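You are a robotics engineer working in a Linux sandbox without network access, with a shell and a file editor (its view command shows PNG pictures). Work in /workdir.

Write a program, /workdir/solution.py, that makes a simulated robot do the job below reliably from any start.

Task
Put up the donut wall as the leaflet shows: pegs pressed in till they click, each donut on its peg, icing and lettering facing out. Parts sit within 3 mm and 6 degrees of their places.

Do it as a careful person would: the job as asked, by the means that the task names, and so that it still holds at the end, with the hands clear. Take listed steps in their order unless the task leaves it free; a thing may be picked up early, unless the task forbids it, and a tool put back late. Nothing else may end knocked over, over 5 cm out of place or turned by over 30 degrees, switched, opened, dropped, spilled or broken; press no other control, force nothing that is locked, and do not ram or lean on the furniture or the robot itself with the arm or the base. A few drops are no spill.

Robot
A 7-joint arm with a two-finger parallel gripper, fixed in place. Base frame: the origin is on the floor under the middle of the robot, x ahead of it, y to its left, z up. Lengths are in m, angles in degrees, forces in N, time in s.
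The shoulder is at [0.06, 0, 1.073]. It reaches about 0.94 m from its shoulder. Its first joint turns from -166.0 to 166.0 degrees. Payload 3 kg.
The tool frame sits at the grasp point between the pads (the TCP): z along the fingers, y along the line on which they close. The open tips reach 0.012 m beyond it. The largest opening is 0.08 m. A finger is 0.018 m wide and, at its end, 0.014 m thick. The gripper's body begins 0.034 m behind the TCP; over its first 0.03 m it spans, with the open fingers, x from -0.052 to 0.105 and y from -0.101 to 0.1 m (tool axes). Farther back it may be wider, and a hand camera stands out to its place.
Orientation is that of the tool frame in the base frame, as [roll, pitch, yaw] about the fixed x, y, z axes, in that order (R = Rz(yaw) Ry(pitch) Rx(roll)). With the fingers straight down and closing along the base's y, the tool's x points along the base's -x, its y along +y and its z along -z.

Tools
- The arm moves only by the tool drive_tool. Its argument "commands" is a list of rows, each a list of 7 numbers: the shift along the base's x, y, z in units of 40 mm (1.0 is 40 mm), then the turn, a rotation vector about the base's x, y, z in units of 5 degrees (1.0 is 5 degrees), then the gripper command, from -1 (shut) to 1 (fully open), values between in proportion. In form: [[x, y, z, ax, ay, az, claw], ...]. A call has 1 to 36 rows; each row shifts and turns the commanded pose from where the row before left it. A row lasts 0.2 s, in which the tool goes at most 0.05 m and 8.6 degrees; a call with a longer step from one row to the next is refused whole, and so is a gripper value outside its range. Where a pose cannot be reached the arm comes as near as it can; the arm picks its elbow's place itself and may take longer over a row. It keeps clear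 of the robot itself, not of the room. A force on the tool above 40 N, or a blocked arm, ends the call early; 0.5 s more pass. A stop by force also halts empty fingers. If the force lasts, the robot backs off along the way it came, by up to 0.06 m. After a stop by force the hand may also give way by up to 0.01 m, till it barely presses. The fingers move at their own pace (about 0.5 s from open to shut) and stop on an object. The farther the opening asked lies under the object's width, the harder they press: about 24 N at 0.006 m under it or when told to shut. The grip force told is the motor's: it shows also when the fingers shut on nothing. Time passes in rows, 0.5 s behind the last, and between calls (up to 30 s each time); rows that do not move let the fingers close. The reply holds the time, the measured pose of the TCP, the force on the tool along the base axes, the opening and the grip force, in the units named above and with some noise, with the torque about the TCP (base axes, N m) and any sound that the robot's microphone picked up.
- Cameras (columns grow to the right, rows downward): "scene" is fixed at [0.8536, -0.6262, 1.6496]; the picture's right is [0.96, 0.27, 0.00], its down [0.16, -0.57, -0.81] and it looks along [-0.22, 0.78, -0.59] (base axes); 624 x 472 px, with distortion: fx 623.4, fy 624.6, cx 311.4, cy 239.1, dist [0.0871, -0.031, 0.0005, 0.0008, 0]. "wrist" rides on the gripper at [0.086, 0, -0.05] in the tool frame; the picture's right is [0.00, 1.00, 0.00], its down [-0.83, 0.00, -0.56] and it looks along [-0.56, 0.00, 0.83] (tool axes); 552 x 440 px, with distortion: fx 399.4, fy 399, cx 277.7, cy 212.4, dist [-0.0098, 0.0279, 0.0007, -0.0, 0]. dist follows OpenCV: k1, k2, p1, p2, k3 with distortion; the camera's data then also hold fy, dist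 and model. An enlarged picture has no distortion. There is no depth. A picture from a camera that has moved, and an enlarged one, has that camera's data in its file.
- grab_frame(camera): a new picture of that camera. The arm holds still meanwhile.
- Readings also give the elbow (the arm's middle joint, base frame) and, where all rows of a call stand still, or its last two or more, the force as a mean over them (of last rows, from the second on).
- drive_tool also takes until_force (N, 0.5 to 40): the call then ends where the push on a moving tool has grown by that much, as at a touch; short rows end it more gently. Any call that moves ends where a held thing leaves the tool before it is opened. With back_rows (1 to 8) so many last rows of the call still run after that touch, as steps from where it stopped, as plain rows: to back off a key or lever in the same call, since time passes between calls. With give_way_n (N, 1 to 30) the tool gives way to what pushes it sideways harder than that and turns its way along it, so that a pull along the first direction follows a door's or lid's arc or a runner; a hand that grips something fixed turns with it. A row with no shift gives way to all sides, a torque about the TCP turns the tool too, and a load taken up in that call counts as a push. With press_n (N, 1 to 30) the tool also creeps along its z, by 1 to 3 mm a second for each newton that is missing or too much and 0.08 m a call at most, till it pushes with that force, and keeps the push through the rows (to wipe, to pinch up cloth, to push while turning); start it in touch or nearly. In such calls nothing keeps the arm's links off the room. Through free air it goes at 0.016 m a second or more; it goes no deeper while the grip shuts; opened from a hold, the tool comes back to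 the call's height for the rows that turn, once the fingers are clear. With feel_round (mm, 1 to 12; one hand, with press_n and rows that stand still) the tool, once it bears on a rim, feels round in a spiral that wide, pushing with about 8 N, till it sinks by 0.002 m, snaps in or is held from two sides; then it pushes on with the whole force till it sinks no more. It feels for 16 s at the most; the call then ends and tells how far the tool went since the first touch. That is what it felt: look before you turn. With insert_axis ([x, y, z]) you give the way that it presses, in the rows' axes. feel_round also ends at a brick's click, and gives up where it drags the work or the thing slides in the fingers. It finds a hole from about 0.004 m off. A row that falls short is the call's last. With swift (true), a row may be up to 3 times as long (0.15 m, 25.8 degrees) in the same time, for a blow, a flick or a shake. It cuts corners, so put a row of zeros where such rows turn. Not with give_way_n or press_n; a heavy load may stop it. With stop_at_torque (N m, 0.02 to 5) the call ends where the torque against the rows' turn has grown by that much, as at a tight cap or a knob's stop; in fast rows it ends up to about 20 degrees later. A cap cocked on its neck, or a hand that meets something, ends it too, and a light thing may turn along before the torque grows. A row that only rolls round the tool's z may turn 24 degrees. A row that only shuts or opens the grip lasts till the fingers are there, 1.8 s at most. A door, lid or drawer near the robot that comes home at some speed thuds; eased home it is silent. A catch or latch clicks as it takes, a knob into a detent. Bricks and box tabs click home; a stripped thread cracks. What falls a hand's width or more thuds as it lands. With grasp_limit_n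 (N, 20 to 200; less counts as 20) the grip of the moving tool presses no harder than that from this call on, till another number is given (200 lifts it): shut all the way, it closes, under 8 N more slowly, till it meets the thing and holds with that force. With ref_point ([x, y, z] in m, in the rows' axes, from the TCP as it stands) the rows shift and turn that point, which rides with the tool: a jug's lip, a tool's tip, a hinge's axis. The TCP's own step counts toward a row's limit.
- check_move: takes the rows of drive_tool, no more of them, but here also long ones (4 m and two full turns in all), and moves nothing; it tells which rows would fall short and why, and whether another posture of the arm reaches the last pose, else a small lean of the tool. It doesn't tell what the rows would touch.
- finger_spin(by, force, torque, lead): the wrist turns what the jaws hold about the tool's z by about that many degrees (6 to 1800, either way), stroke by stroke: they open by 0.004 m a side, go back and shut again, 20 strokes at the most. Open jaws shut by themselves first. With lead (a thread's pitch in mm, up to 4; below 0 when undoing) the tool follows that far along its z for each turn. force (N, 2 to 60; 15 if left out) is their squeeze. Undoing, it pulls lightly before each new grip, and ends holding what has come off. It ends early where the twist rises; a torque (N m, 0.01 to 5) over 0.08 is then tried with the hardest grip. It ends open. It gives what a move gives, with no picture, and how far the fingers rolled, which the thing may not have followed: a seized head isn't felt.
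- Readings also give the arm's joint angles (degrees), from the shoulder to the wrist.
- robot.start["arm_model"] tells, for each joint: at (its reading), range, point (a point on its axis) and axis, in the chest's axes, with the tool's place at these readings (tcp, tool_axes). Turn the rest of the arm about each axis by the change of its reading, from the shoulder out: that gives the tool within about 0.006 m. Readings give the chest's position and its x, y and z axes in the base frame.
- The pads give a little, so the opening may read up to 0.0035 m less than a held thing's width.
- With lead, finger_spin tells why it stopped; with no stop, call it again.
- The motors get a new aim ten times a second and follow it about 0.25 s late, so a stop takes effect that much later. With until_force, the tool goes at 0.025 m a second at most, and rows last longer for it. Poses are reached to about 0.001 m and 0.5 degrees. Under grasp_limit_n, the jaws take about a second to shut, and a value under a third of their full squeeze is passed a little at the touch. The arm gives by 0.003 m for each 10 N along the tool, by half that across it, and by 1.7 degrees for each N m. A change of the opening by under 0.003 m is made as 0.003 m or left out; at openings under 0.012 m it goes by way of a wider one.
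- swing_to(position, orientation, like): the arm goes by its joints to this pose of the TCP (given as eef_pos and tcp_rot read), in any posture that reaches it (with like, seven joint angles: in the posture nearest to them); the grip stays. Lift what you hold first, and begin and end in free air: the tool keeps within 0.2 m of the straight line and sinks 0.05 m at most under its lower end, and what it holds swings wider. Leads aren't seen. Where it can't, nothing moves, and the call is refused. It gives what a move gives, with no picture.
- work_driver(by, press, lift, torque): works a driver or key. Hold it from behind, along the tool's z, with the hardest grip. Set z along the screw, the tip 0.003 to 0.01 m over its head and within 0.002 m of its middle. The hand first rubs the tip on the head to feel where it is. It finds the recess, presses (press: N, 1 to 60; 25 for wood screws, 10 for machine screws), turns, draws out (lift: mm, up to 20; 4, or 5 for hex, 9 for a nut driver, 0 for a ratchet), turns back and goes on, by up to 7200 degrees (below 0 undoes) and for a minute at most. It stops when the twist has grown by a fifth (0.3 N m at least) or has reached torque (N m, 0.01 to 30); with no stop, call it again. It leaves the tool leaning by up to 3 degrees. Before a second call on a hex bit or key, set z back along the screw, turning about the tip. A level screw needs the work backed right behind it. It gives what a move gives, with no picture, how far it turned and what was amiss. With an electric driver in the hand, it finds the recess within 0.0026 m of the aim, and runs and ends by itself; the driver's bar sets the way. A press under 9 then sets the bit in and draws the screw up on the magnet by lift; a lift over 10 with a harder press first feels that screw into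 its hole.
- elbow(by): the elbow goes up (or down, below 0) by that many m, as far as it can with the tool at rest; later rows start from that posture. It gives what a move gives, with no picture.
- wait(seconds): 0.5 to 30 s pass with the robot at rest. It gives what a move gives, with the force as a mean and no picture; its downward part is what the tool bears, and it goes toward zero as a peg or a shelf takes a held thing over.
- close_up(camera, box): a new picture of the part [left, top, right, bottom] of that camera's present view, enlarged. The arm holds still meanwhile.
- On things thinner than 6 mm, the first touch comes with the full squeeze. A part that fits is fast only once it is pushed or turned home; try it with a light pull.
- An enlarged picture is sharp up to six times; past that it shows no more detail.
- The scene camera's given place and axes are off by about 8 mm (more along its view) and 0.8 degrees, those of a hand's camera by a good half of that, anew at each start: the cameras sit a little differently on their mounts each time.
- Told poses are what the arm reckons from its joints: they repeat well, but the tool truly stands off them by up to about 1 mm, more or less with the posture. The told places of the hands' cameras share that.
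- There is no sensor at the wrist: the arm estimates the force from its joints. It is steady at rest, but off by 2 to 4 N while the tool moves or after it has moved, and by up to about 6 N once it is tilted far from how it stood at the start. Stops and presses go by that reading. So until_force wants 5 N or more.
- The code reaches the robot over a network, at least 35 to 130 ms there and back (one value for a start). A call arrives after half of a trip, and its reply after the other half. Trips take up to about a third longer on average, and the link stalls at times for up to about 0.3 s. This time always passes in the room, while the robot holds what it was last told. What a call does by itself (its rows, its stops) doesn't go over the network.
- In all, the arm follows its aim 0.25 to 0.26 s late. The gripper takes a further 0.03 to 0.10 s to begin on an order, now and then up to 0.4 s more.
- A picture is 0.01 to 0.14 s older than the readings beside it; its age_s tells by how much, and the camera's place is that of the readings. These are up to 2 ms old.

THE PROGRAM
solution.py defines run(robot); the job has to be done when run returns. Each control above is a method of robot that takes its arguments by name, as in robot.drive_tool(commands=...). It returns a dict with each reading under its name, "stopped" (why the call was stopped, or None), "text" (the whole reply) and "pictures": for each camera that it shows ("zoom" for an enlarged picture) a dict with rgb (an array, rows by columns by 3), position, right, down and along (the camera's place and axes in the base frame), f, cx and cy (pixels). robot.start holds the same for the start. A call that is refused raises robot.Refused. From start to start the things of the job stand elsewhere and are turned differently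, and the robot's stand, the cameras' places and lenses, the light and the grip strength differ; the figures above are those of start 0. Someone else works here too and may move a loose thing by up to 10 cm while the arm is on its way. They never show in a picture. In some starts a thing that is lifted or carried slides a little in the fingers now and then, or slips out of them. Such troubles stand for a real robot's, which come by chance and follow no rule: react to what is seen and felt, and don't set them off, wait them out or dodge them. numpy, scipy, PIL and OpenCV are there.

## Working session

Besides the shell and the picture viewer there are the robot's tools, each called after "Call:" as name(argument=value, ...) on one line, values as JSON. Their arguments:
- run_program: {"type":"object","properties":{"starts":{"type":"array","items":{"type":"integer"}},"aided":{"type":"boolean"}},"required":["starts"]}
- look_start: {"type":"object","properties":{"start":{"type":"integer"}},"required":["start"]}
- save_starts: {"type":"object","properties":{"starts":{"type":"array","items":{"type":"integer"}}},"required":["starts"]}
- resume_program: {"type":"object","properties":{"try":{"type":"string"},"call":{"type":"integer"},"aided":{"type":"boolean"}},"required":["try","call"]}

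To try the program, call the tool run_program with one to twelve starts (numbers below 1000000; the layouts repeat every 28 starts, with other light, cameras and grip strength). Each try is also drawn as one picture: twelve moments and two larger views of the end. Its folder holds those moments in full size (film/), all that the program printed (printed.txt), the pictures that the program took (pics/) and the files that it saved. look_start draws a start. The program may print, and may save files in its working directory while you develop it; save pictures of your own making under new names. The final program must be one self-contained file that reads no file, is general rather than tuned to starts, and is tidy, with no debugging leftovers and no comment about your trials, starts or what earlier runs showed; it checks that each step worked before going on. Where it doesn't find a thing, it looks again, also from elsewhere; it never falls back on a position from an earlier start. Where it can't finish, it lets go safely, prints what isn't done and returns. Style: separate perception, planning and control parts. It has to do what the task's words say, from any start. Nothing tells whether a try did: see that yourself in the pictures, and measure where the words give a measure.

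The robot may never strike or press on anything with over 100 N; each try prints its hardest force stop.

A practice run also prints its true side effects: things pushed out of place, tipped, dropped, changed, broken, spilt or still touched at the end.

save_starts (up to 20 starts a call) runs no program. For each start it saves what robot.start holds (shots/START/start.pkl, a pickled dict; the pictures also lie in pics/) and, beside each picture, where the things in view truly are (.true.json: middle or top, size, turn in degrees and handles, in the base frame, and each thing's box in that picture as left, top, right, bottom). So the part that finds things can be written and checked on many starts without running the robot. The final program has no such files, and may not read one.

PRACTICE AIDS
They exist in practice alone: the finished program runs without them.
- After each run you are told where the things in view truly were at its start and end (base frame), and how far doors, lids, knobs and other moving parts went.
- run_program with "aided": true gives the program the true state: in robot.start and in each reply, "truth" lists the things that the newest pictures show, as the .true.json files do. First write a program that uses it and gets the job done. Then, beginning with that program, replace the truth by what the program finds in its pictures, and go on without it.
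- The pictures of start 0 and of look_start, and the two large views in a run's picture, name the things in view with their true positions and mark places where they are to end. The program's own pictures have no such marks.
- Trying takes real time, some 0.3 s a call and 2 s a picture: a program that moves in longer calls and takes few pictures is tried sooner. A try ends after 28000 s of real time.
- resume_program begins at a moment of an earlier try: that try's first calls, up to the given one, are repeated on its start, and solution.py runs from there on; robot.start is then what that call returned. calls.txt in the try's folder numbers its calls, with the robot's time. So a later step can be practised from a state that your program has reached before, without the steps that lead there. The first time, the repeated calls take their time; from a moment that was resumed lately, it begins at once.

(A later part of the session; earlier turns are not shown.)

```bash
cd /workdir && cat src/b3_small.py src/b4_wall.py src/c2_grasps.py
```

```text
# ------------------------------------------------------------------------------------------------
# Perception: the pegs
# ------------------------------------------------------------------------------------------------
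PEG_SEATS = grid([-PEG_PITCH / 2, PEG_PITCH / 2], [-PEG_PITCH, 0, PEG_PITCH], [PEG_HOLDER[2]])
BRASS = unit(GOLD + 0.5 * WARM)


def is_brass(warm, gold):
    return (gold > 42) & (warm > 14)


def peg_outline(eye):
    """The silhouette of a peg's body."""
    angles = np.arctan2(eye[1], eye[0]) + np.linspace(0, 2 * np.pi, 24, endpoint=False)
    out = np.c_[np.cos(angles), np.sin(angles), 0 * angles]
    inner = (out @ eye > PEG_RADIUS) == (eye[2] > PEG_BODY / 2)
    rim = np.where(inner[:, None], PEG_RADIUS * out, 0.0053 * out + (PEG_BODY - 0.0015) * Z)
    parts = [curve(rim, np.cross(Z, out), -out + np.outer(2 * inner - 1, Z), BRASS)]
    graze = np.arccos(min(1, PEG_RADIUS / np.linalg.norm(eye[:2])))
    if graze > 1:
        for side in (bearing(np.degrees(angles[0] + graze)), bearing(np.degrees(angles[0] - graze))):
            parts.append(edge(PEG_RADIUS * side + (PEG_BODY - 0.003) * Z, PEG_RADIUS * side, -side, BRASS, 0.003))
    return np.concatenate(parts)


def shows_peg(picture, peg):
    """Whether there is brass along the peg's axis; None if that is hidden."""
    _, warm, gold = picture.tones_at(carry(peg, grid([-0.002, 0.002], [-0.002, 0.002], np.linspace(0.012, 0.038, 9))))
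    return bool(np.mean(is_brass(warm, gold)) > 0.5) if len(warm) > 12 else None


def find_peg_holder(picture):
    """The block of pale wood in which pegs stand, or None."""
    centre = ground(picture, TABLE_Z + PEG_HOLDER[2])
    cell = 0.002 if picture.scale(place(centre)) > 1200 else 0.003
    plan = Plan(picture, centre, 150 * cell, cell)
    wood = (plan.gold > 5) & (plan.warm > 7) & (plan.light > 12) | plan.glare

    def score(mean):
        inside = np.min([mean(0, (0, i * 0.038), (0, j * 0.064)) for i in (-1, 1) for j in (-1, 1)], 0)
        flanks = [mean(0, (side * 0.046, side * 0.06), (-0.06, 0.06)) for side in (-1, 1)]
        flanks += [mean(0, (-0.036, 0.036), (side * 0.072, side * 0.086)) for side in (-1, 1)]
        return inside - np.mean(flanks, 0) + 4 * np.minimum(mean(1, (-0.045, 0.045), (-0.07, 0.07)), 0.05)

    strength, frame = plan.search([wood, is_brass(plan.warm, plan.gold)], score, 4.0)
    if strength < 0.55:
        return None
    frame, support, _ = fit([picture], lambda eye: box_outline(PEG_HOLDER, eye, GOLD),
                            standing(*place(frame)[:2], heading(frame[:, 0])), FLAT)
    return frame if support > 0.5 else None


def fit_peg(picture, guess, offset, tilt):
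    """The peg that is at most about so far off and so tilted from the guess, or None."""
    peg, support, _ = fit([picture], peg_outline, guess, [offset, offset, 0, tilt, tilt, 0], 0.006, swell=1.0)
    return peg if support > 0.55 and shows_peg(picture, peg) else None


# ------------------------------------------------------------------------------------------------
# Perception: the donuts
# ------------------------------------------------------------------------------------------------
RIM_TINTS = {"pink": unit(WARM - 0.4 * GOLD + 0.4 * LIGHT), "brown": unit(WARM - 0.5 * GOLD),
             "white": unit(LIGHT + 0.3 * GOLD), "dough": unit(0.5 * WARM + 0.6 * GOLD + LIGHT)}


def donut_outline(eye, colour):
    """The outer silhouette of a donut, and that of its hole."""
    angles = np.linspace(0, 2 * np.pi, 48, endpoint=False)
    out = np.c_[np.cos(angles), np.sin(angles), 0 * angles]
    ring, tube = (DONUT_RADIUS + DONUT_HOLE) / 2, np.array([1, 1, 0]) * (DONUT_RADIUS - DONUT_HOLE) / 2 + Z * DONUT_HEIGHT / 2
    sight = unit(eye - ring * out)
    normal = unit(out * np.abs(sight[:, 2:]) - Z * np.sign(sight[:, 2:]) * (sight * out).sum(1, keepdims=True))
    parts = []
    for side in (1, -1):
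        points = ring * out + side * tube * unit(tube * normal)
        tangents = np.roll(points, -1, 0) - np.roll(points, 1, 0)
        tint = np.where(points[:, 2:] < -0.002, RIM_TINTS["dough"], RIM_TINTS[colour])
        samples = curve(points, tangents, -side * normal, tint)
        if side > 0:
            parts.append(samples)
        elif abs(unit(eye)[2]) > 0.68:
            parts.append(samples[(np.abs(out @ unit(eye)) > 0.85 * (1 - unit(eye)[2] ** 2))][::2])
    return np.concatenate(parts)


def face_of(picture, donut):
    """The colour of the donut's face that is turned to the camera, or None if it is no donut's."""
    side = np.sign(carry(inverse(donut), picture.eye)[2])
    spots = [radius * bearing(angle) + side * 0.008 * Z for radius in (0.014, 0.018, 0.022) for angle in range(0, 360, 6)]
    samples = picture.tones_at(carry(donut, spots))
    if len(samples[0]) < 40:
        return None
    light, warm, gold = np.median(samples, 1)
    if warm < 12:
        return "white" if abs(gold) < 12 and light > 28 else None
    if gold > 14:
        return "dough"
    if gold < -30 or gold < -20 and light > 60:
        return "pink"
    return "brown" if gold < -8 else None


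def fit_donut(pictures, guess, colour, reach=0.004):
    """The donut's pose near the guess, and the share of its outline that was found."""
    return fit(pictures, lambda eye: donut_outline(eye, colour), guess, [0.006, 0.006, 0.003, 8, 8, 0], reach)[:2]


def find_donuts(picture, height=TABLE_Z):
    """The donuts that lie flat or nearly so, each as its colour and pose."""
    cell = 0.002
    plan = Plan(picture, ground(picture, height + 0.018), 0.45, cell)

    def ring(image, radius):
        steps = [np.round(radius * bearing(angle)[:2] / cell).astype(int) for angle in range(0, 360, 30)]
        return np.array([np.roll(image, -step, (0, 1)) for step in steps])

    def roundness(layer):
        layer = cv2.GaussianBlur(layer, (0, 0), 1.6)
        body = ring(layer, 0.019)
        return np.sort(np.minimum(body, np.median(body, 0)) - ring(layer, 0.035), 0)[1:7].mean(0)

    light = 30 * np.log(plan.light + 6)
    hollow = np.median(ring(light, 0.018), 0) - cv2.GaussianBlur(light, (0, 0), 1.5)
    score = np.maximum(roundness((np.abs(plan.gold + 2) + np.maximum(plan.warm - 18, 0)).clip(6, 36)),
                       np.minimum(roundness(light), 2 * hollow))
    score *= ring(plan.shown, 0.022).all(0)
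    peaks = np.argwhere((score > 6) & (score == ndimage.maximum_filter(score, 21)))
    found = []
    for row, column in sorted(peaks.tolist(), key=lambda peak: -score[tuple(peak)])[:12]:
        guess = shift(picture.at_height(picture.project(plan.points[row, column]), height + 0.0145))
        colour = face_of(picture, guess)
        if colour and all(apart(guess, other)[0] > 0.03 for _, other in found):
            donut, support = fit_donut([picture], guess, colour, 0.006)
            if support > 0.4:
                found.append((colour, donut))
    return found


def clearance_in(picture):
    """A function that tells how far points lie from anything in the picture but the table's bare wood."""
    plan = Plan(picture, ground(picture, TABLE_Z), 0.5, 0.004)
    clutter = ndimage.binary_opening((np.abs(plan.warm - 17) > 9) | (np.abs(plan.gold + 2) > 9), np.ones((2, 2))) | ~plan.shown
    distance = plan.cell * ndimage.distance_transform_edt(~clutter)

    def clearance(points):
        cells = np.round(carry(inverse(plan.frame), points)[..., :2] / plan.cell).astype(int) + plan.middle
        return distance[tuple(cells.clip(0, 2 * plan.middle).T)]

    return clearance


def slate_share(picture, points):
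    """The share of these points under which the picture shows the slate."""
    _, warm, _ = picture.tones_at(points * (1, 1, 0) + (TABLE_Z + 0.007) * Z)
    return np.sum(warm < 8) / max(len(warm), 1)


# ------------------------------------------------------------------------------------------------
# Perception: the wall as it goes up
# ------------------------------------------------------------------------------------------------
def wall_outline(eye, empty_holes, bare_pegs):
    """The edges of the board in its slot, of its empty holes, and of its pegs near their shoulders."""
    x, y = -BOARD[0] / 2, BOARD[1] / 2
    parts = [board_outline(eye), edge((x - 0.0004, -y, SLOT[2]), (x - 0.0004, y, SLOT[2]), Z, unit(0.15 * GREEN - LIGHT), 0.004)]
    out = np.array([(0, *bearing(angle)[:2]) for angle in np.arange(0, 360, 22.5)])
    parts += [curve((x, *HOLES[index]) + HOLE_RADIUS * out, np.cross(X, out), -out, WARM) for index in empty_holes]
    for index in bare_pegs:
        samples = part_outline(peg_outline, on_wall(np.eye(4), index), eye)
        parts.append(samples[samples[:, 0, 0] > x - 0.012])
    return np.concatenate(parts)


def fit_wall(picture, guess, empty_holes=(), bare_pegs=(), lean=1.5):
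    """The seated board's pose as this picture has it, or None."""
    board, support, _ = fit([picture], lambda eye: wall_outline(eye, empty_holes, bare_pegs), guess,
                            [0.0015, 0.0015, 0.0015, 0.25, lean, 0.3], 0.007)
    return board if support > 0.5 else None


def aligned(picture, seen, board):
    """The picture with its camera moved so that the board, seen at one pose, is at the other."""
    other = copy.copy(picture)
    other.told = board @ inverse(seen) @ picture.told
    return other


def fit_hung_sign(pictures, home):
    """The sign on its tab with the lettering out, or None."""
    sign, support, _ = fit(pictures, sign_outline, home, [0.001, 0.004, 0.008, 4, 1, 1], 0.012, swell=1.0)
    facings = [lettering(picture, sign) for picture in pictures]
    return sign if support > 0.5 and any(facing is not None and facing[:, 0] @ sign[:, 0] > 0 for facing in facings) else None


def fit_hung_donut(pictures, board, index):
    """The donut on this peg, or None."""
    others = [box for other in range(len(HOLES)) if other != index
              for box in donut_boxes(donut_place(board, other))]
    tip = Box.between(on_wall(board, index), (-PEG_RADIUS, -PEG_RADIUS, 0.024), (PEG_RADIUS, PEG_RADIUS, PEG_BODY))
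    donut, support, _ = fit([picture.behind(others + [tip], 0.001) for picture in pictures],
                            lambda eye: donut_outline(eye, ICINGS[index]), donut_place(board, index),
                            [0.001, 0.001, 0.006, 6, 3, 0], 0.009, swell=1.0)
    return donut if support > 0.45 else None


def fit_hung_peg(pictures, board, index):
    """The peg that sticks out of its donut, or None."""
    def tip_outline(eye):
        samples = peg_outline(eye)
        return samples[samples[:, 0, 2] > 0.026]

    peg, support, _ = fit(pictures, tip_outline, on_wall(board, index), [0, 0, 0.002, 3, 3, 0], 0.005, swell=1.0)
    return peg if support > 0.4 else None


# ------------------------------------------------------------------------------------------------
# Perception: the donut in the hand
# ------------------------------------------------------------------------------------------------
def sprinkles(picture):
    hues = np.dstack(tones(cv2.GaussianBlur(picture.rgb, (0, 0), 1.5))[1:])
    return hues - cv2.GaussianBlur(hues, (0, 0), 7)


def slid(first, second, hold):
    """How the donut has moved in the fingers between two pictures, in its own frame; None if it is gone.

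    Its sprinkles are matched; it can shift between the pads, and turn about the line that joins them.
    """
    out = np.tile([bearing(angle) for angle in range(0, 360, 3)], (4, 1))
    radius, height = np.repeat([[0.024, 0.0235, 0.018, 0.013], [0, 0.005, 0.0095, 0.007]], 120, 1)[:, :, None]
    spots, normals = radius * out + height * Z, unit((radius - 0.018) * out + height * Z)

    def in_room(picture, step):
        squashed = spots * (1, picture.opening / (2 * DONUT_RADIUS), 1)
        return carry(picture.tool @ inverse(hold) @ nudge([step[0], 0, step[1], 0, step[2], 0]), squashed)

    facing = (normals * unit(carry(hold, place(CAMERA)) - spots)).sum(1) > 0.35
    spots = spots[facing & first.shows(in_room(first, np.zeros(3)), rim=8)]
    wanted, pattern = unit(first.sample(first.project(in_room(first, np.zeros(3))), sprinkles(first)).ravel()), sprinkles(second)

    def likeness(step):
        found = second.sample(second.project(in_room(second, step)), pattern).ravel()
        return unit(found) @ wanted - 0.001 * np.sum((step / (0.002, 0.002, 4)) ** 2)

    best = np.zeros(3)
    for size, count in ((1, 6), (0.4, 2), (0.15, 2)):
        best = max(best + size * grid(*[np.arange(-count, count + 1)] * 3) * (0.0012, 0.0012, 4), key=likeness)
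    print("slid", (best * (1000, 1000, 1)).round(1), round(likeness(best), 2))  # DEV
    return nudge([best[0], 0, best[1], 0, best[2], 0]) if likeness(best) > 0.45 else None
# ------------------------------------------------------------------------------------------------
# Planning: views, grasps and ways into place
# ------------------------------------------------------------------------------------------------
# How far the board can rock in its slot.
ROCK = 2.0
# Azimuths from straight ahead, elevations, distance and roll.
CALIBRATION_VIEWS = [((0, 25, -25), (74, 66), 0.5, 0), ((0,), (60, 52), 0.32, 0), ((-90, -65), (62, 70, 80), 0.28, 0),
                     ((0,), (70, 62, 54), 0.30, 180), ((90, 65), (62, 70, 80), 0.28, 0)]


def viewpoint(target, azimuth, elevation, distance, roll=0.0):
    """The tool pose from which the camera looks at the target, along this azimuth and so steeply down.

    With no roll the hand rides under the camera's far side; with a roll of 180, under its near side.
    """
    along = bearing(azimuth) * np.cos(np.radians(elevation)) - Z * np.sin(np.radians(elevation))
    right = bearing(azimuth + 90)
    camera = pose(np.c_[right, np.cross(along, right), along], target - distance * along)
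    return camera @ turn(Z, roll) @ inverse(CAMERA)


def downward(position, azimuth):
    """The tool pose with the fingers straight down and the camera toward this azimuth."""
    return pose(np.c_[bearing(azimuth), bearing(azimuth - 90), -Z], position)


def views(room, target, azimuths, elevations, distance):
    """Unblocked views of the target. Azimuths and elevations come in the order of preference."""
    options = [Option(0.12 * (i + j), [viewpoint(target, azimuth, elevation, distance, roll)])
               for i, azimuth in enumerate(azimuths) for j, elevation in enumerate(elevations) for roll in (0, 180)]
    gaps = room.hand_gap([option.tools[0] for option in options], 0.08)
    tall = [box for name in ("board", "leaflet") for box in room.things.get(name, []) if not box.holds(target, 0.02)]
    return [option for option, gap in zip(options, gaps)
            if gap > 0.02 and not any(box.hides(place(option.tools[0] @ CAMERA), target) for box in tall)]


def grasps(room, thing, holds, opening, back, lift):
    """The ways to take a thing: from `back` behind the hold, then up by `lift`.

    `holds` are pairs of a cost and the tool's pose in the thing's frame. Tight ones cost more.
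    """
    tools = np.array([thing @ hold for _, hold in holds])
    holds, tools = list(itertools.compress(holds, within_reach(tools))), tools[within_reach(tools)]
    if not holds:
        return []
    paths = [tools @ shift(0, 0, -back * share) for share in (1, 0.5, 0.2, 0)]
    gaps = np.min([room.hand_gap(path, opening, but=("unseen", "table")) for path in paths], 0)
    above = box_gaps(tools, HAND_BOXES + finger_boxes(opening), room.things["table"])
    return [Option(cost + 60 * max(0.012 - gap, 0), [start, tool, shift(0, 0, lift) @ tool], hold)
            for (cost, hold), start, tool, gap, height in zip(holds, paths[0], tools, gaps, above)
            if gap > 0.002 and height > 0.0008]


def edge_holds(heights, offsets, tilts, skews=(0,), rolls=(0,)):
    """Holds from above on a thing that is thin along its x: off its middle, tilted in its plane, askew to it."""
    return [(12 * abs(offset) + 0.03 * abs(tilt) + 0.02 * abs(skew) + 0.04 * abs(roll) + 60 * (height - heights[0]),
             downward((0, offset, height), side + skew) @ turn(Y, tilt) @ turn(X, roll))
            for height, offset, side, tilt, skew, roll in itertools.product(heights, offsets, (90, -90), tilts, skews, rolls)]


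def pinched(thing, tool):
    """The pose that a light thing, thin along its x, takes when the fingers shut on it."""
    axis = np.cross(thing[:3, 0] * np.sign(thing[:3, 0] @ tool[:3, 1]), tool[:3, 1])
    return shift(place(tool)) @ turn(unit(axis), np.degrees(np.arcsin(np.linalg.norm(axis)))) @ shift(-place(tool)) @ thing


def round_holds(height, tilts=(0,)):
    """Holds from above on a round thing, from every side; tilted ones are shallower."""
    return [(0.06 * abs(tilt), downward((0, 0, 0), azimuth) @ turn(Y, tilt) @ shift(0, 0, -height - 0.00012 * abs(tilt)))
            for azimuth in range(0, 360, 15) for tilt in tilts]


BOARD_HOLDS = edge_holds((0.190, 0.194), (0,), either_way(8, 16, 24))
SIGN_HOLDS = edge_holds((0.033, 0.037), either_way(0.02), either_way(10, 20, 30))
SIGN_FETCHES = edge_holds((0.030, 0.037), either_way(0.017, 0.034, 0.048), (-20, 0, 20, 28, 35, 42), either_way(20, 32),
                          either_way(12, 21, 28))
PEG_HOLDS = round_holds(PEG_BODY - 0.008)
DONUT_HOLDS = round_holds(0.004, (*either_way(12, 24, 36), 48))


def upright_hold(hold):
    """The same hold on a round thing, with the thing's frame turned so that the camera is toward its x."""
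    return turn(Z, -heading(hold[:, 0])) @ hold


def corner_first(side):
    """The board's poses, from its seat, that bring one corner into the slot and then the whole edge.

    The corner is drawn across the slot till it drops in, and along it to its end.
    """
    corner, rim = side * BOARD[1] / 2 * Y, SLOT[2]
    stages = [(-4, -14, 14, 5, 3), (-4, -14, -3, 5, 3), (5, -14, -3.5, 5, 3), (0, -14, -5, 5, 0), (0, -14, -10, 5, 0),
              (0, 4, -10, 5, 0), (0, 4, -11, 0, 0), (0, 1, -17, 0, 0)]
    return [shift(corner + np.array([x, side * y, z]) / 1000 + rim * Z) @ turn(Y, -lean) @ turn(X, -side * tilt) @ shift(-corner)
            for x, y, z, tilt, lean in stages]
```

```bash
cd /workdir && cat src/b1_camera.py
```

```text
# ------------------------------------------------------------------------------------------------
# Perception: pictures and the fitting of outlines
# ------------------------------------------------------------------------------------------------
CAMERA = pose(np.c_[[0, 1, 0], [-0.8270, 0, -0.5622], [-0.5622, 0, 0.8270]], [0.086, 0, -0.05])
LIGHT, WARM, GOLD = np.eye(3)
HUES = np.float32([[100, -100, 0], [-100, 200, -100]])


def tones(rgb):
    """Brightness, and two hues that shadows leave alone: red over green, and yellow beyond that."""
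    return 0.5 * rgb.mean(-1), *np.moveaxis(np.log(rgb + 6) @ HUES.T, -1, 0)


class Box:
    """A box of the given size round the origin of a pose."""

    def __init__(self, frame, size):
        self.frame, self.half = frame, np.asarray(size, float) / 2

    @classmethod
    def between(cls, frame, low, high):
        low, high = np.minimum(low, high), np.maximum(low, high)
        return cls(frame @ shift((low + high) / 2), high - low)

    @classmethod
    def on(cls, frame, size):
        """The box that stands on the origin of the pose."""
        return cls(frame @ shift(0, 0, size[2] / 2), size)

    def moved(self, frame):
        return Box(frame @ self.frame, 2 * self.half)

    def grown(self, margin):
        return Box(self.frame, 2 * (self.half + margin))

    def filled(self, spacing):
        """Points throughout the box."""
        return carry(self.frame, grid(*[np.linspace(-half, half, 2 + int(2 * half / spacing)) for half in self.half]))

    def holds(self, point, margin=0.0):
        return bool((np.abs(carry(inverse(self.frame), point)) < self.half + margin).all())

    def hides(self, eye, points):
        start = carry(inverse(self.frame), eye)
        way = carry(inverse(self.frame), points) - start
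        way = np.where(np.abs(way) < 1e-9, 1e-9, way)
        first, second = (-self.half - start) / way, (self.half - start) / way
        enter, leave = np.minimum(first, second).max(-1), np.maximum(first, second).min(-1)
        return (enter < leave) & (enter < 1) & (leave > 0)


def finger_boxes(opening):
    """The two fingers in the tool frame."""
    steps = [(0.0105, 0.0145, -0.010, 0.012), (0.0105, 0.021, -0.022, -0.010), (0.012, 0.027, -0.036, -0.022)]
    return [Box.between(np.eye(4), (-x, side * opening / 2, back), (x, side * (opening / 2 + y), front))
            for side in (-1, 1) for x, y, back, front in steps]


def board_boxes(board):
    return [Box.on(board, BOARD), Box.on(board @ shift(0, 0, BOARD[2]), TAB)]


def peg_box(peg):
    return Box.between(peg, (-PEG_RADIUS, -PEG_RADIUS, -PEG_TENON), (PEG_RADIUS, PEG_RADIUS, PEG_BODY))


def donut_boxes(donut):
    """Three boxes that together are about the donut's size."""
    return [Box(donut @ turn(Z, angle), (2 * DONUT_RADIUS, 1.15 * DONUT_RADIUS, DONUT_HEIGHT)) for angle in (0, 60, 120)]


class Picture:
    """A picture of the hand's camera.

    `mount` is how the camera truly sits off its told place, and `gain` undoes its colour cast.
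    """

    def __init__(self, shot, mount, gain, opening):
        self.raw = np.asarray(shot["rgb"], np.float32)
        self.rgb = self.raw * np.float32(gain)
        self.size = np.array(self.raw.shape[1::-1])
        u, _, v = np.linalg.svd(np.c_[shot["right"], shot["down"], shot["along"]])
        self.told = pose(u @ v, shot["position"])
        self.tool = self.told @ inverse(CAMERA)
        self.mount, self.opening = mount, opening
        self.focal = np.array([shot["f"], shot.get("fy", shot["f"])])
        self.centre = np.array([shot["cx"], shot["cy"]])
        self.lens = np.asarray(shot.get("dist", np.zeros(5)), float)
        self.screens = [box.moved(self.tool).grown(0.0015) for box in finger_boxes(opening)]

    @property
    def frame(self):
        return self.told @ self.mount

    @property
    def eye(self):
        return place(self.frame)

    def behind(self, boxes, margin=0.002):
        """The same picture, in which these boxes count as hiding the view too."""
        other = copy.copy(self)
        other.screens = self.screens + [box.grown(margin) for box in boxes]
        return other

    def _distort(self, flat):
        k1, k2, p1, p2, k3 = self.lens
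        x, y = flat[..., 0], flat[..., 1]
        r2 = np.minimum(x * x + y * y, 2.0)
        gain = 1 + r2 * (k1 + r2 * (k2 + r2 * k3))
        return np.stack([x * gain + 2 * p1 * x * y + p2 * (r2 + 2 * x * x),
                         y * gain + 2 * p2 * x * y + p1 * (r2 + 2 * y * y)], -1)

    def project(self, points, remount=np.eye(4)):
        seen = carry(inverse(self.frame @ remount), points)
        flat = np.clip(seen[..., :2] / np.maximum(seen[..., 2:], 1e-4), -5, 5)
        return self._distort(flat) * self.focal + self.centre

    def rays(self, pixels):
        flat = target = (np.asarray(pixels, float) - self.centre) / self.focal
        for _ in range(4):
            flat = flat + target - self._distort(flat)
        return unit(np.concatenate([flat, np.ones_like(flat[..., :1])], -1)) @ self.frame[:3, :3].T

    def at_height(self, pixels, z):
        rays = self.rays(pixels)
        return self.eye + rays * (z - self.eye[2]) / np.minimum(rays[..., 2:], -1e-3)

    def shows(self, points, rim=3):
        pixels = self.project(points)
        shown = ((pixels > rim) & (pixels < self.size - 1 - rim)).all(-1)
        for box in self.screens:
            shown &= ~box.hides(self.eye, points)
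        return shown

    def sample(self, pixels, image=None):
        pixels = np.asarray(pixels, np.float32)
        grid = pixels.reshape(pixels.shape[0], -1, 2)
        values = cv2.remap(self.rgb if image is None else image, grid, None, cv2.INTER_LINEAR,
                           borderMode=cv2.BORDER_REPLICATE)
        return values.reshape(pixels.shape[:-1] + values.shape[2:])

    def tones_at(self, points):
        """Brightness and the two hues at those of the points that the picture shows."""
        points = np.reshape(points, (-1, 3))
        return tones(self.sample(self.project(points), cv2.GaussianBlur(self.rgb, (0, 0), 0.7))[self.shows(points)])

    def scale(self, point):
        """Pixels to the metre at this point."""
        return self.focal[0] / max(carry(inverse(self.frame), point)[2], 0.02)


class Plan:
    """A picture redrawn on the xy plane of a pose: rows run along its x, columns along its y."""

    def __init__(self, picture, frame, radius, cell):
        self.frame, self.cell, self.middle = frame, cell, int(radius / cell)
        ticks = np.arange(-self.middle, self.middle + 1) * cell
        points = carry(frame, np.stack(np.meshgrid(ticks, ticks, [0.0], indexing="ij"), -1)[:, :, 0])
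        pixels, blur = picture.project(points), max(0.4 * cell * picture.scale(place(frame)), 0.6)
        self.light, self.warm, self.gold = tones(picture.sample(pixels, cv2.GaussianBlur(picture.rgb, (0, 0), blur)))
        self.glare = picture.sample(pixels, picture.raw).max(-1) > 250
        self.points, self.shown = points, picture.shows(points)

    def search(self, layers, score, step):
        """The best score and pose of a pattern that repeats after half a turn.

        `score` gets a function mean(layer, x, y) over the ranges x and y of the pattern; the last
        layer is the share that the picture shows.
        """
        stack = np.dstack([layer * self.shown for layer in layers] + [self.shown]).astype(np.float32)
        size, pad, best = stack.shape[0], int(0.2 / self.cell), (-np.inf, None)
        for angle in np.arange(0, 180, step):
            spin = cv2.getRotationMatrix2D((self.middle, self.middle), -angle, 1)
            sums = cv2.integral(np.pad(cv2.warpAffine(stack, spin, (size, size)), ((pad, pad), (pad, pad), (0, 0))),
                                sdepth=cv2.CV_32F).transpose(2, 0, 1).copy()

            def mean(layer, x, y):
                r0, c0 = (int(round(pad + 0.5 + low / self.cell)) for low in (min(x), min(y)))
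                r1, c1 = (int(round(pad + 0.5 + high / self.cell)) for high in (max(x), max(y)))
                corner = [sums[layer, r:r + size, c:c + size] for r in (r0, r1) for c in (c0, c1)]
                return (corner[0] - corner[1] - corner[2] + corner[3]) / ((r1 - r0) * (c1 - c0))

            scores = score(mean)
            row, column = np.unravel_index(np.argmax(scores), scores.shape)
            if scores[row, column] > best[0]:
                offset = shift((row - self.middle) * self.cell, (column - self.middle) * self.cell, 0)
                best = scores[row, column], self.frame @ turn(Z, angle) @ offset
        return best


def edge(start, end, inward, tint=None, spacing=0.006):
    """Sample points of a straight edge. Inward of it lies more of the colour `tint`; None: any change."""
    start, end = np.asarray(start, float), np.asarray(end, float)
    count = max(2, int(np.linalg.norm(end - start) / spacing))
    points = start + np.outer((np.arange(count) + 1) / (count + 1), end - start)
    return curve(points, end - start, inward, tint)


def curve(points, tangents, inward, tint=None):
    parts = [points, unit(np.asarray(tangents, float)), inward, np.zeros(3) if tint is None else tint]
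    return np.stack(np.broadcast_arrays(*parts), 1)


def part_outline(outline, frame, eye):
    """The edge samples of a part that has this pose in the thing."""
    samples = outline(carry(inverse(frame), eye))
    samples[:, :3] = samples[:, :3] @ frame[:3, :3].T
    samples[:, 0] += place(frame)
    return samples


def polygon(corners, tint=None, spacing=0.006):
    corners = np.asarray(corners, float)
    ends = np.roll(corners, -1, 0)
    return np.concatenate([edge(a, b, unit(corners.mean(0) - (a + b) / 2), tint, spacing)
                           for a, b in zip(corners, ends)])


def rectangle(size, z, x=0.0):
    return [(x + i * size[0] / 2, j * size[1] / 2, z) for i, j in ((-1, -1), (1, -1), (1, 1), (-1, 1))]


def grid(xs, ys, zs):
    return np.stack(np.meshgrid(xs, ys, zs, indexing="ij"), -1).reshape(-1, 3)


def box_outline(size, eye, tint, spacing=0.004):
    """The silhouette of a box that stands on the origin."""
    half, middle, edges = size / 2, Z * size[2] / 2, []
    for (i, j), a, b in itertools.product(itertools.permutations(range(3), 2), (-1, 1), (-1, 1)):
        if a * (eye - middle)[i] > half[i] and b * (eye - middle)[j] <= half[j]:
            first, second, third = np.eye(3)[[i, j, 3 - i - j]]
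            centre = middle + (a * first + b * second) * half
            edges.append(edge(centre - third * half, centre + third * half, -a * first - b * second, tint, spacing))
    return np.concatenate(edges)


def trace(picture, samples, frame, reach):
    """Finds each sample's edge within `reach` of where it should be.

    Gives the samples in view, where their edges lie in the picture, the normals and the contrast.
    """
    samples = samples[picture.shows(carry(frame, samples[:, 0]), rim=5)]
    if not len(samples):
        return np.zeros((0, 3)), np.zeros((0, 2)), np.zeros((0, 2)), np.zeros(0)
    points, tangents, inward, tint = samples.transpose(1, 0, 2)
    pixels = picture.project(carry(frame, points))
    along = unit(picture.project(carry(frame, points + 1e-4 * tangents)) - pixels)
    normal = along[:, ::-1] * (1, -1)
    normal *= np.sign(((picture.project(carry(frame, points + 1e-4 * inward)) - pixels) * normal).sum(1))[:, None]
    span = max(2.0, max(reach, 0.0012) * picture.scale(carry(frame, points.mean(0))))
    offsets = np.arange(-int(2 * span) - 6, int(2 * span) + 7) / 2
    grid = (pixels[:, None, None] + offsets[:, None, None] * normal[:, None, None]
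            + np.arange(-2, 3)[:, None] * along[:, None, None])
    profile = picture.sample(grid).mean(2)
    slope = 2 * ndimage.gaussian_filter1d(profile, 1.6, axis=1, order=1, mode="nearest")
    level = 6 + ndimage.gaussian_filter1d(profile, 8, axis=1, mode="nearest")
    slope = np.dstack([0.5 * slope.mean(-1), slope / level @ HUES.T])
    contrast = np.where(tint.any(1)[:, None], np.einsum("nkc,nc->nk", slope, tint), np.linalg.norm(slope, axis=2))
    peak = (contrast >= np.roll(contrast, 1, 1)) & (contrast >= np.roll(contrast, -1, 1)) & (np.abs(offsets) <= span)
    index = np.argmax(np.where(peak, contrast * np.exp(-0.7 * (offsets / span) ** 2), -1), 1).clip(1, len(offsets) - 2)
    rows = np.arange(len(index))
    before, top, after = (contrast[rows, index + k] for k in (-1, 0, 1))
    offset = offsets[index] + np.clip(0.25 * (after - before) / np.maximum(2 * top - before - after, 1e-6), -0.5, 0.5)
    return points, pixels + offset[:, None] * normal, normal, np.where(peak[rows, index], np.maximum(top, 0), 0)


def settle(residuals, step, slack, weight, spread, rounds=4):
    """Robust least squares in which each unknown is also drawn to zero according to its slack."""
    free = np.flatnonzero(slack)
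    for _ in range(rounds):
        misses = residuals(step)
        slopes = np.stack([(residuals(step + 1e-3 * slack * (np.arange(len(step)) == k)) - misses) / 1e-3
                           for k in free], 1)
        weighted = slopes.T * weight / (spread ** 2 + misses ** 2)
        step = step.copy()
        step[free] -= slack[free] * np.linalg.solve(weighted @ slopes + np.eye(len(free)),
                                                    weighted @ misses + step[free] / slack[free])
    return step


def fit(pictures, outline, guess, slack, reach=0.008, swell=0.0, mount_slack=np.zeros(6)):
    """Moves `guess` till the outline lies on the pictures' edges.

    `outline` gives the edge samples seen from an eye in the thing's frame. `slack` tells how far
    the pose may be off along and about its own axes, and `swell` by how many pixels blur may make
    the thing look larger or smaller. Returns the pose, the share of the outline that was found,
    and the change of the camera's mount.
    """
    slack, step, support = np.r_[slack, mount_slack, swell], np.zeros(13), 0.0
    mounts = [picture.mount for picture in pictures]
    for span in reach * np.array([1, 0.7, 0.45, 0.25, 0.12, 0.06]):
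        frame, marks = guess @ nudge(step[:6]), []
        for picture, mount in zip(pictures, mounts):
            picture.mount = mount @ nudge(step[6:12])
            marks.append(trace(picture, outline(carry(inverse(frame), picture.eye)), frame, span))
            picture.mount = mount

        def residuals(trial):
            moved, remount = guess @ nudge(trial[:6]), nudge(trial[6:12])
            return trial[12] + np.concatenate([((picture.project(carry(moved, points), remount) - found) * normal).sum(1)
                                               for picture, (points, found, normal, _) in zip(pictures, marks)])

        contrast = np.concatenate([mark[3] for mark in marks])
        if len(contrast) < 8:
            return guess, 0.0, np.eye(4)
        weight = contrast ** 2 / (contrast ** 2 + 2.0 ** 2)
        scale = pictures[0].scale(place(frame))
        step = settle(residuals, step, slack, weight, max(0.4, 0.2 * span * scale))
        support = np.mean((np.abs(residuals(step)) < max(1.0, 0.0006 * scale)) & (contrast > 1.0))
    return guess @ nudge(step[:6]), support, nudge(step[6:12])


def ground(picture, z):
    """The level pose at this height in the middle of the picture."""
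    return shift(picture.at_height(picture.centre, z))
```

```bash
cd /workdir && cat src/c1_kin.py; cat dev/dbg.py dev/run_dev.py; cat dev/lib.py dev/show.py dev/seg.sh dev/notes.py
```

```text
# ------------------------------------------------------------------------------------------------
# Planning: kinematics, clearance and routes
# ------------------------------------------------------------------------------------------------
SHOULDER = np.array([0.06, 0, 1.073])
UPPER_ARM, FOREARM, HAND = np.array([[0.0825, 0, 0.316], [-0.0825, 0, 0.384], [-0.088, 0, 0.207]])
LIMITS = np.radians([[-164, 164], [-99, 99], [-164, 164], [6, 174], [-164, 164], [-33, 179], [-209, 119]])
JOINT_COST = np.array([1.0, 1.0, 0.8, 0.8, 0.6, 0.6, 0.4])
# Link (0 upper arm, 1 forearm, 2 its turning part, 3 wrist), place in the link, radius.
ARM_BALLS = [(0, (0, 0, 0.12), 0.07), (0, (0, 0, 0.22), 0.07), (0, (0.0825, 0.045, 0.316), 0.065),
             (0, (0.0825, -0.045, 0.316), 0.065), (1, (-0.0825, 0, 0.09), 0.065), (1, (-0.0825, 0, 0.16), 0.062),
             (2, (0, 0.06, -0.16), 0.045), (2, (0, 0.08, -0.11), 0.04), (2, (0, 0.08, -0.06), 0.042),
             (2, (0, 0.07, 0), 0.055), (3, (0, 0, 0), 0.052), (3, (-0.045, 0, 0), 0.05), (3, (-0.088, 0, -0.015), 0.05),
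             (3, (-0.088, 0, 0.025), 0.048), (3, (-0.088, 0, 0.065), 0.046)]
HAND_BOXES = [Box.between(np.eye(4), low, high) for low, high in (
    ((-0.022, -0.102, -0.065), (0.022, 0.102, -0.034)), ((-0.031, -0.102, -0.105), (0.031, 0.102, -0.065)),
    ((-0.052, -0.017, -0.085), (-0.025, 0.017, -0.044)), ((0.025, -0.015, -0.112), (0.095, 0.015, -0.075)),
    ((0.071, -0.02, -0.082), (0.107, 0.02, -0.046)), ((-0.042, -0.042, -0.16), (0.042, 0.042, -0.105)))]


def spin(angle, i, j):
    """Rotation matrices that turn axis i toward axis j."""
    result = np.zeros(np.shape(angle) + (3, 3))
    result[..., 3 - i - j, 3 - i - j] = 1
    result[..., i, i] = result[..., j, j] = np.cos(angle)
    result[..., j, i], result[..., i, j] = np.sin(angle), -np.sin(angle)
    return result


def about_z(angle):
    return spin(angle, 0, 1)


def about_y(angle):
    return spin(angle, 2, 0)


def forward(joints):
    """The tool's poses, and the rotation and origin of each link."""
    q = np.moveaxis(np.asarray(joints), -1, 0)
    upper = about_z(q[0]) @ about_y(q[1]) @ about_z(q[2])
    fore, elbow = upper @ about_y(q[3]), SHOULDER + upper @ UPPER_ARM
    roll, wrist = fore @ about_z(q[4]), elbow + fore @ FOREARM
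    hand = roll @ about_y(q[5])
    tool = np.zeros(hand.shape[:-2] + (4, 4))
    tool[..., :3, :3], tool[..., :3, 3], tool[..., 3, 3] = hand @ about_z(q[6]), wrist + hand @ HAND, 1
    return tool, [(upper, SHOULDER), (fore, elbow), (roll, wrist), (hand, wrist)]


def leeway(joints):
    """How far the joints are from their limits, and the elbow from being straight."""
    return np.minimum(np.minimum(joints - LIMITS[:, 0], LIMITS[:, 1] - joints).min(-1), joints[..., 3] - 0.58)


def within_reach(tools):
    """Whether the arm is long enough for these poses of the tool."""
    flange = tools[:, :3, 3] - HAND[2] * tools[:, :3, 2] - SHOULDER
    along, across = (flange * tools[:, :3, 2]).sum(1), np.linalg.norm(np.cross(flange, tools[:, :3, 2]), axis=1)
    return np.hypot(along, across + HAND[0]) < np.linalg.norm(UPPER_ARM) + np.linalg.norm(FOREARM) - 0.002


def postures(tool):
    """All postures that reach this pose of the tool, sampled along the last joint."""
    q7 = np.arange(*LIMITS[6], np.radians(2))
    hand = tool[:3, :3] @ about_z(-q7)
    reach = place(tool) - hand @ HAND - SHOULDER
    upper, fore = np.linalg.norm(UPPER_ARM), np.linalg.norm(FOREARM)
    bend = ((reach * reach).sum(1) - upper ** 2 - fore ** 2) / (2 * upper * fore)
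    q4 = np.arccos(np.clip(bend, -1, 1)) + np.arctan2(*UPPER_ARM[::2]) - np.arctan2(*FOREARM[::2])
    in_fore, in_hand = about_y(-q4) @ UPPER_ARM + FOREARM, np.einsum("nji,nj->ni", hand, reach)
    sine = -in_hand[:, 1] / in_fore[:, 0]
    usable = (np.abs(bend) < 1) & (np.abs(sine) <= 1)
    q7, hand, q4, in_fore, in_hand, sine = (item[usable] for item in (q7, hand, q4, in_fore, in_hand, sine))
    found = []
    for q5 in (np.arcsin(sine), np.copysign(np.pi, sine) - np.arcsin(sine)):
        q6 = np.arctan2(in_fore[:, 0] * np.cos(q5), in_fore[:, 2]) - np.arctan2(in_hand[:, 0], in_hand[:, 2])
        q6 = (q6 + np.pi) % (2 * np.pi) - np.pi
        arm = hand @ about_y(-q6) @ about_z(-q5) @ about_y(-q4)
        for s in (1, -1):
            found.append(np.c_[np.arctan2(s * arm[:, 1, 2], s * arm[:, 0, 2]), s * np.arccos(arm[:, 2, 2].clip(-1, 1)),
                               np.arctan2(s * arm[:, 2, 1], -s * arm[:, 2, 0]), q4, q5, q6, q7])
    found = np.vstack(found)
    return found[leeway(found) > 0.02]


def joint_distance(first, second):
    return np.linalg.norm((first - second) * JOINT_COST, axis=-1)


def stacked(boxes):
    return np.array([box.frame for box in boxes]), np.array([box.half for box in boxes])


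def point_gaps(points, frames, half):
    """The distance of each point from each of the stacked boxes."""
    local = np.einsum("bji,...bj->...bi", frames[:, :3, :3], points[..., None, :] - frames[:, :3, 3])
    return np.linalg.norm(np.maximum(np.abs(local) - half, 0), axis=-1)


def box_gaps(tools, carried, obstacles):
    """For each tool pose, a lower bound of the gap between the boxes that it carries and the obstacles."""
    (frames, own), (others, other) = stacked(carried), stacked(obstacles)
    frames = tools[:, None] @ frames
    gaps = point_gaps(frames[..., :3, 3], others, other) - np.linalg.norm(own, axis=1)[:, None]
    near = np.nonzero(gaps < 0.05)
    frames, own, others, other = frames[near[:2]], own[near[1]], others[near[2]], other[near[2]]
    axes = frames[:, :3, :3].swapaxes(1, 2) @ others[:, :3, :3]
    offset, size = np.einsum("nji,nj->ni", frames[:, :3, :3], others[:, :3, 3] - frames[:, :3, 3]), np.abs(axes)
    gap = np.maximum((np.abs(offset) - own - np.einsum("nij,nj->ni", size, other)).max(1),
                     (np.abs(np.einsum("nij,ni->nj", axes, offset)) - other - np.einsum("nij,ni->nj", size, own)).max(1))
    for i, j in itertools.product(range(3), repeat=2):
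        a, b, c, d = (i + 1) % 3, (i + 2) % 3, (j + 1) % 3, (j + 2) % 3
        across = (np.abs(offset[:, b] * axes[:, a, j] - offset[:, a] * axes[:, b, j])
                  - own[:, a] * size[:, b, j] - own[:, b] * size[:, a, j]
                  - other[:, c] * size[:, i, d] - other[:, d] * size[:, i, c])
        length = np.sqrt(np.maximum(1 - axes[:, i, j] ** 2, 0))
        gap = np.where(length > 0.05, np.maximum(gap, across / np.maximum(length, 0.05)), gap)
    gaps[near] = np.maximum(gaps[near], gap)
    return gaps.min((1, 2))


def arm_gaps(joints, obstacles):
    """For each posture, the gap between the arm's links and the obstacles or the arm's own column."""
    links = forward(joints)[1]
    balls = np.stack([links[link][1] + links[link][0] @ np.array(at) for link, at, _ in ARM_BALLS], 1)
    radii = np.array([radius for _, _, radius in ARM_BALLS])
    room = point_gaps(balls, *stacked(obstacles)).min(-1) - radii
    above = np.maximum(balls[:, 6:, 2] - SHOULDER[2], 0)
    column = np.hypot(np.linalg.norm(balls[:, 6:, :2] - SHOULDER[:2], axis=-1), above) - radii[6:] - 0.1
    return np.minimum(room.min(1), column.min(1))


# A way to do something: the tool's poses in turn, how it holds a thing, and the posture to begin in.
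Option = collections.namedtuple("Option", "cost tools hold joints", defaults=(None, None))


class Room:
    """What the arm has to keep clear of: named lists of boxes."""

    def __init__(self):
        self.things = {"table": [Box.between(np.eye(4), (-2, -2, 0), (2, 2, TABLE_Z))],
                       "mast": [Box.between(np.eye(4), (-0.21, 0.11, 0), (-0.09, 0.23, 2))]}
        self.expect_unseen(0.23)

    def expect_unseen(self, height):
        """Things that have not been found yet may be this tall."""
        self.things["unseen"] = [Box.between(np.eye(4), (-2, -2, 0), (2, 2, TABLE_Z + height))]

    def furnish(self, foot):
        """Enters what stands round the foot: the wall, the leaflet and the light-up letters."""
        leaflet = foot @ shift(0.085, 0, 0) @ turn(Y, 35)
        self.things.update(wall=[Box.between(foot, (0.32, -2, 0), (1, 2, 2))],
                           leaflet=[Box.between(leaflet, (0, -0.50, 0), (0.2, -0.02, 0.34))],
                           letters=[Box.between(foot, (-0.03, 0.55, 0), (0.1, 2, 0.045)),
                                    Box.between(foot, (0.0, 0.57, 0), (0.09, 2, 0.22))])

    def supposing(self, **changes):
        """The room as it would be after these changes."""
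        room = Room()
        room.things = {**self.things, **changes}
        return room

    def boxes(self, but=()):
        return [box for name, boxes in self.things.items() if name not in but for box in boxes]

    def hand_gap(self, tools, opening, load=(), but=()):
        return box_gaps(np.reshape(tools, (-1, 4, 4)), HAND_BOXES + finger_boxes(opening) + list(load), self.boxes(but))

    def gap(self, joints, opening, load, up=None):
        """The clearance of each posture; none where the tool's direction `up` leans too far."""
        tools = forward(joints)[0]
        own = Box.between(shift(SHOULDER), (-0.1, -0.1, -0.4), (0.1, 0.1, 0.1))
        carried = HAND_BOXES + finger_boxes(opening) + list(load)
        gap = np.minimum(box_gaps(tools, carried, self.boxes() + [own]), arm_gaps(joints, self.boxes()))
        return gap if up is None else np.where(tools[:, 2, :3] @ up > 0.85, gap, -1)

    def follow(self, tools, near=None):
        """The best posture from which the arm can run through these poses in turn, and its cost."""
        joints = cost = None
        for tool in reversed(tools):
            here = postures(tool)
            if not len(here):
                return None, np.inf
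            gap = arm_gaps(here, self.boxes())
            own = (8 * np.maximum(0.25 - leeway(here), 0) + 40 * np.maximum(0.04 - gap, 0)
                   + 4 * np.maximum(SHOULDER[2] + 0.05 - forward(here)[1][1][1][:, 2], 0))
            own[gap < 0.008] = np.inf
            if joints is not None:
                way = joint_distance(here[:, None], joints)
                own = np.maximum(own, (cost + np.where(way < 1.0, 0.3 * way, np.inf)).min(1))
            joints, cost = here, own
        if near is not None:
            cost = cost + 0.3 * joint_distance(joints, near)
        return (joints[np.argmin(cost)], cost.min()) if np.isfinite(cost.min()) else (None, np.inf)

    def choose(self, options, near, suits=lambda option: True):
        """The best of the options that suit, with the posture to begin it in, or None."""
        best, lowest = None, np.inf
        for option in sorted(options, key=lambda option: option.cost):
            if option.cost >= lowest:
                break
            joints, effort = self.follow(option.tools, near)
            if option.cost + effort < lowest and suits(option):
                best, lowest = option._replace(joints=joints), option.cost + effort
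        return best

    def route(self, start, goal, held, margin, random):
        """Postures by which the arm gets to the goal with this much to spare, or None. `held` is as for `gap`.

        A tree grows from either end till the two meet.
        """
        ends = np.array([start, goal])
        end_gaps = self.gap(ends, *held)

        def advance(first, second):
            """How far the arm gets from one posture toward another, and whether that is all the way."""
            way = np.linspace(first, second, 2 + int(joint_distance(first, second) / 0.04))
            need = np.minimum(margin, (end_gaps - 0.004 + 2 * margin * joint_distance(way[:, None], ends)).min(1))
            for k in range(0, len(way), 16):
                blocked = np.flatnonzero(self.gap(way[k:k + 16], *held) < need[k:k + 16])
                if len(blocked):
                    return way[max(k + blocked[0] - 3, 0)], False
            return second, True

        def grow(tree, target):
            path = min(tree, key=lambda path: joint_distance(path[-1], target))
            reached, arrived = advance(path[-1], target)
            if joint_distance(reached, path[-1]) > 0.05 or arrived:
                path = path + [reached]
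                tree.append(path)
            return path, arrived

        def straighten(path):
            path = [stop for a, b in zip(path, path[1:]) for stop in np.linspace(a, b, 4)[:-1]] + path[-1:]
            kept = [0]
            while kept[-1] < len(path) - 1:
                kept.append(next((k for k in range(len(path) - 1, kept[-1] + 1, -1) if advance(path[kept[-1]], path[k])[1]),
                                 kept[-1] + 1))
            return [path[k] for k in kept]

        if advance(start, goal)[1]:
            return [goal]
        trees, upward = ([[start]], [[goal]]), []
        for (rise, draw), end in itertools.product(((0.05, 0), (0.15, 0), (0.15, 0.2), (0.28, 0), (0.28, 0.2)), ends):
            tool = forward(end)[0]
            higher = postures(shift(rise * Z + draw * (SHOULDER - place(tool))) @ tool)
            upward.append(higher[np.argmin(joint_distance(higher, end))] if len(higher) else end)
        for count in range(600):
            side = count % 2
            around = trees[side][random.integers(len(trees[side]))][-1]
            target = around + 0.4 * random.random() * (ends[1 - side] - around) + 0.6 * random.random() * random.standard_normal(7)
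            target = upward[count] if count < len(upward) else np.clip(target, LIMITS[:, 0] + 0.1, LIMITS[:, 1] - 0.1)
            path, _ = grow(trees[side], np.maximum(target, [-9, -9, -9, 0.6, -9, -9, -9]))
            other, met = grow(trees[1 - side], path[-1])
            if met:
                path = path + other[-2::-1]
                return straighten(straighten(path if side else path[::-1])[::-1])[1:]
        return None


import json, io, contextlib
class Spy:
    """wraps the robot: keeps truth and an index of pictures"""
    def __init__(s,robot):
        s._r=robot; s.start=robot.start; s.Refused=robot.Refused; s.n=0; s.index=[]; s.truth=list(robot.start.get('truth',[])); s.tag=''; s.last=robot.start; s.pics=0
    def __getattr__(s,name):
        f=getattr(s._r,name)
        def call(**kw):
            s.n+=1
            try: r=f(**kw)
            except s.Refused as e: s.log('%d REFUSED %s %s'%(s.n,name,e)); raise
            if 'eef_pos' in r:
                s.last=r
                extra=[l for l in r['text'].splitlines() if l.startswith(('heard','the tool went'))]
                s.log('%d %s %s t %.0f p %s F %s op %.4f g %.1f q %s %s %s'%(s.n,name,{k:v for k,v in kw.items() if k not in('commands','position','orientation','like','insert_axis')} or '',r['time'],r['eef_pos'],r['force'],r['opening'],r['grip_force'],np.round(r['joint angles']).astype(int).tolist(),(r['stopped'] or '')[:70],extra or ''))
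            if r.get('pictures'):
                s.truth=r.get('truth',[]); s.pics+=1
                s.index.append(dict(n=s.n,tag=s.where(),kind=list(r['pictures'])[0],opening=s.last['opening'],truth=s.truth,mount=s.arm.mount.tolist(),gain=np.array(s.arm.gain).tolist()))
                json.dump(s.index,open('index.json','w'))
                s.log('%d PIC #%d %s'%(s.n,s.pics-1,s.where()))
            return r
        return call
    arm=None
    def where(s):
        import traceback
        return '>'.join(f.name+(':%d'%f.lineno)*0 for f in traceback.extract_stack() if f.name not in('call','where','look','run','<module>','<lambda>','attempt','do','<genexpr>','<listcomp>','true_up') and 'solution' in f.filename)
    def log(s,t):
        with open('log.txt','a') as f: f.write(t+'\n')
    def things(s,name): return [t for t in s.truth if name in t['name']]
def run(robot):
    robot=Spy(robot); job=Job(robot); robot.arm=job.arm
    import builtins
    globals()['print']=lambda *a: robot.log('## '+' '.join(str(x) for x in a))
    np.set_printoptions(precision=4,suppress=True)
    try: job.do()
    except Exception as e:
        import traceback; robot.log('## FAIL '+traceback.format_exc()); builtins.print('FAIL',repr(e))
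    json.dump(dict(foot=job.foot.tolist()),open('state.json','w'))
    robot.wait(seconds=3); robot.grab_frame(camera='scene'); job.look()
import sys, json, glob, os, pickle, time
exec(''.join(open(f).read() for f in sorted(glob.glob('/workdir/src/[a-c]*.py'))))
np.set_printoptions(precision=4,suppress=True,linewidth=180)
def raw(path):
    j=json.load(open(path[:-4]+'.json')); j['rgb']=cv2.imread(path)[:,:,::-1].copy(); return j
def save(n,im):
    im=np.clip(im,0,255).astype(np.uint8); cv2.imwrite(n,im[:,:,::-1] if im.ndim==3 else im)
def tile(ims,n):
    ims=[np.clip(i if i.ndim==3 else np.dstack([i]*3),0,255).astype(np.uint8) for i in ims]
    h=max(i.shape[0] for i in ims); w=max(i.shape[1] for i in ims); o=[]
    for i in ims:
        c=np.zeros((h,w,3),np.uint8); c[:i.shape[0],:i.shape[1]]=i; o.append(c)
    while len(o)%n: o.append(o[0]*0)
    return np.vstack([np.hstack(o[k:k+n]) for k in range(0,len(o),n)])
def label(im,t):
    im=np.ascontiguousarray(np.clip(im,0,255).astype(np.uint8)); cv2.putText(im,str(t),(3,13),0,0.45,(255,255,0),1); return im
def P(path,mount=np.eye(4),opening=0.08,gain=np.ones(3)):
    p=Picture(raw(path),mount,gain,opening); return p
def draw(pic,outline,frame,im=None,col=(0,255,0),k=1):
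    im=cv2.resize(pic.rgb,None,fx=k,fy=k,interpolation=cv2.INTER_CUBIC).clip(0,255).astype(np.uint8) if im is None else im
    pts=carry(frame,outline(carry(inverse(frame),pic.eye))[:,0]); pts=pts[pic.shows(pts)]
    for u in pic.project(pts): cv2.circle(im,tuple(int(round(c*16)) for c in (u+0.5)*k-0.5),10,col,-1,cv2.LINE_AA,4)
    return im
def shots(run):
    idx=json.load(open(run+'/index.json')); fs=sorted(f for f in glob.glob(run+'/pics/*.png') if not os.path.basename(f).startswith('000'))
    fs=fs[-len(idx):]
    for i,f in zip(idx,fs): i['file']=f
    return idx
def pic_of(i,mount=None,gain=None): return P(i['file'],np.array(i['mount']) if mount is None else mount,i['opening'],np.array(i.get('gain',np.ones(3))) if gain is None else gain)
exec(open('/workdir/dev/lib.py').read())
# usage: show.py ncols scale tagregex runs...
import re
n=int(sys.argv[1]); k=float(sys.argv[2]); ims=[]
for r in sys.argv[4:]:
    for j,i in enumerate(shots(r)):
        if re.search(sys.argv[3],i['tag']+'/'+i['kind']+'#%d$'%j): ims.append(label(cv2.resize(raw(i['file'])['rgb'],None,fx=k,fy=k,interpolation=cv2.INTER_AREA),r.split('start')[-1]+' #%d '%j+i['tag']))
save('dev/g.png',tile(ims,n))
# seg.sh run from to : log lines between two call numbers
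awk -v a=$2 -v b=$3 '{ if ($1+0>0) n=$1+0; if (n>=a && n<=b) print }' runs/$1/log.txt | sed -E 's/ q \[[^]]*\]//; s/drive_tool/dr/; s/; the commanded pose.*(\[|$)/ /; s/stopped in row/row/; s/hang_donut>|press_peg>|put_up_//' | cut -c1-${4:-170}
import sys,re
pat=sys.argv[1]
for r in sys.argv[2:]:
    print('==',r); n=0
    for l in open(r+'/log.txt'):
        m=re.match(r'(\d+) (\w+)',l)
        if m: n=m.group(1)
        if l.startswith('##'):
            if re.search(pat,l): print(' ',n,l[3:].strip()[:150])
        elif m and (re.search('thud|REFUSED|blocked|crack',l) or ('stopped' in l and not re.search('it sank|as much as was|snap|felt',l) and not ('left the tool' in l and re.search(r'op 0.0(4[6-9]|5[01])',l) and not re.search(r' g 0\.[0-4]',l)))):
            print(' ',re.sub(r' q \[.*?\]','',l.strip())[:200])
```

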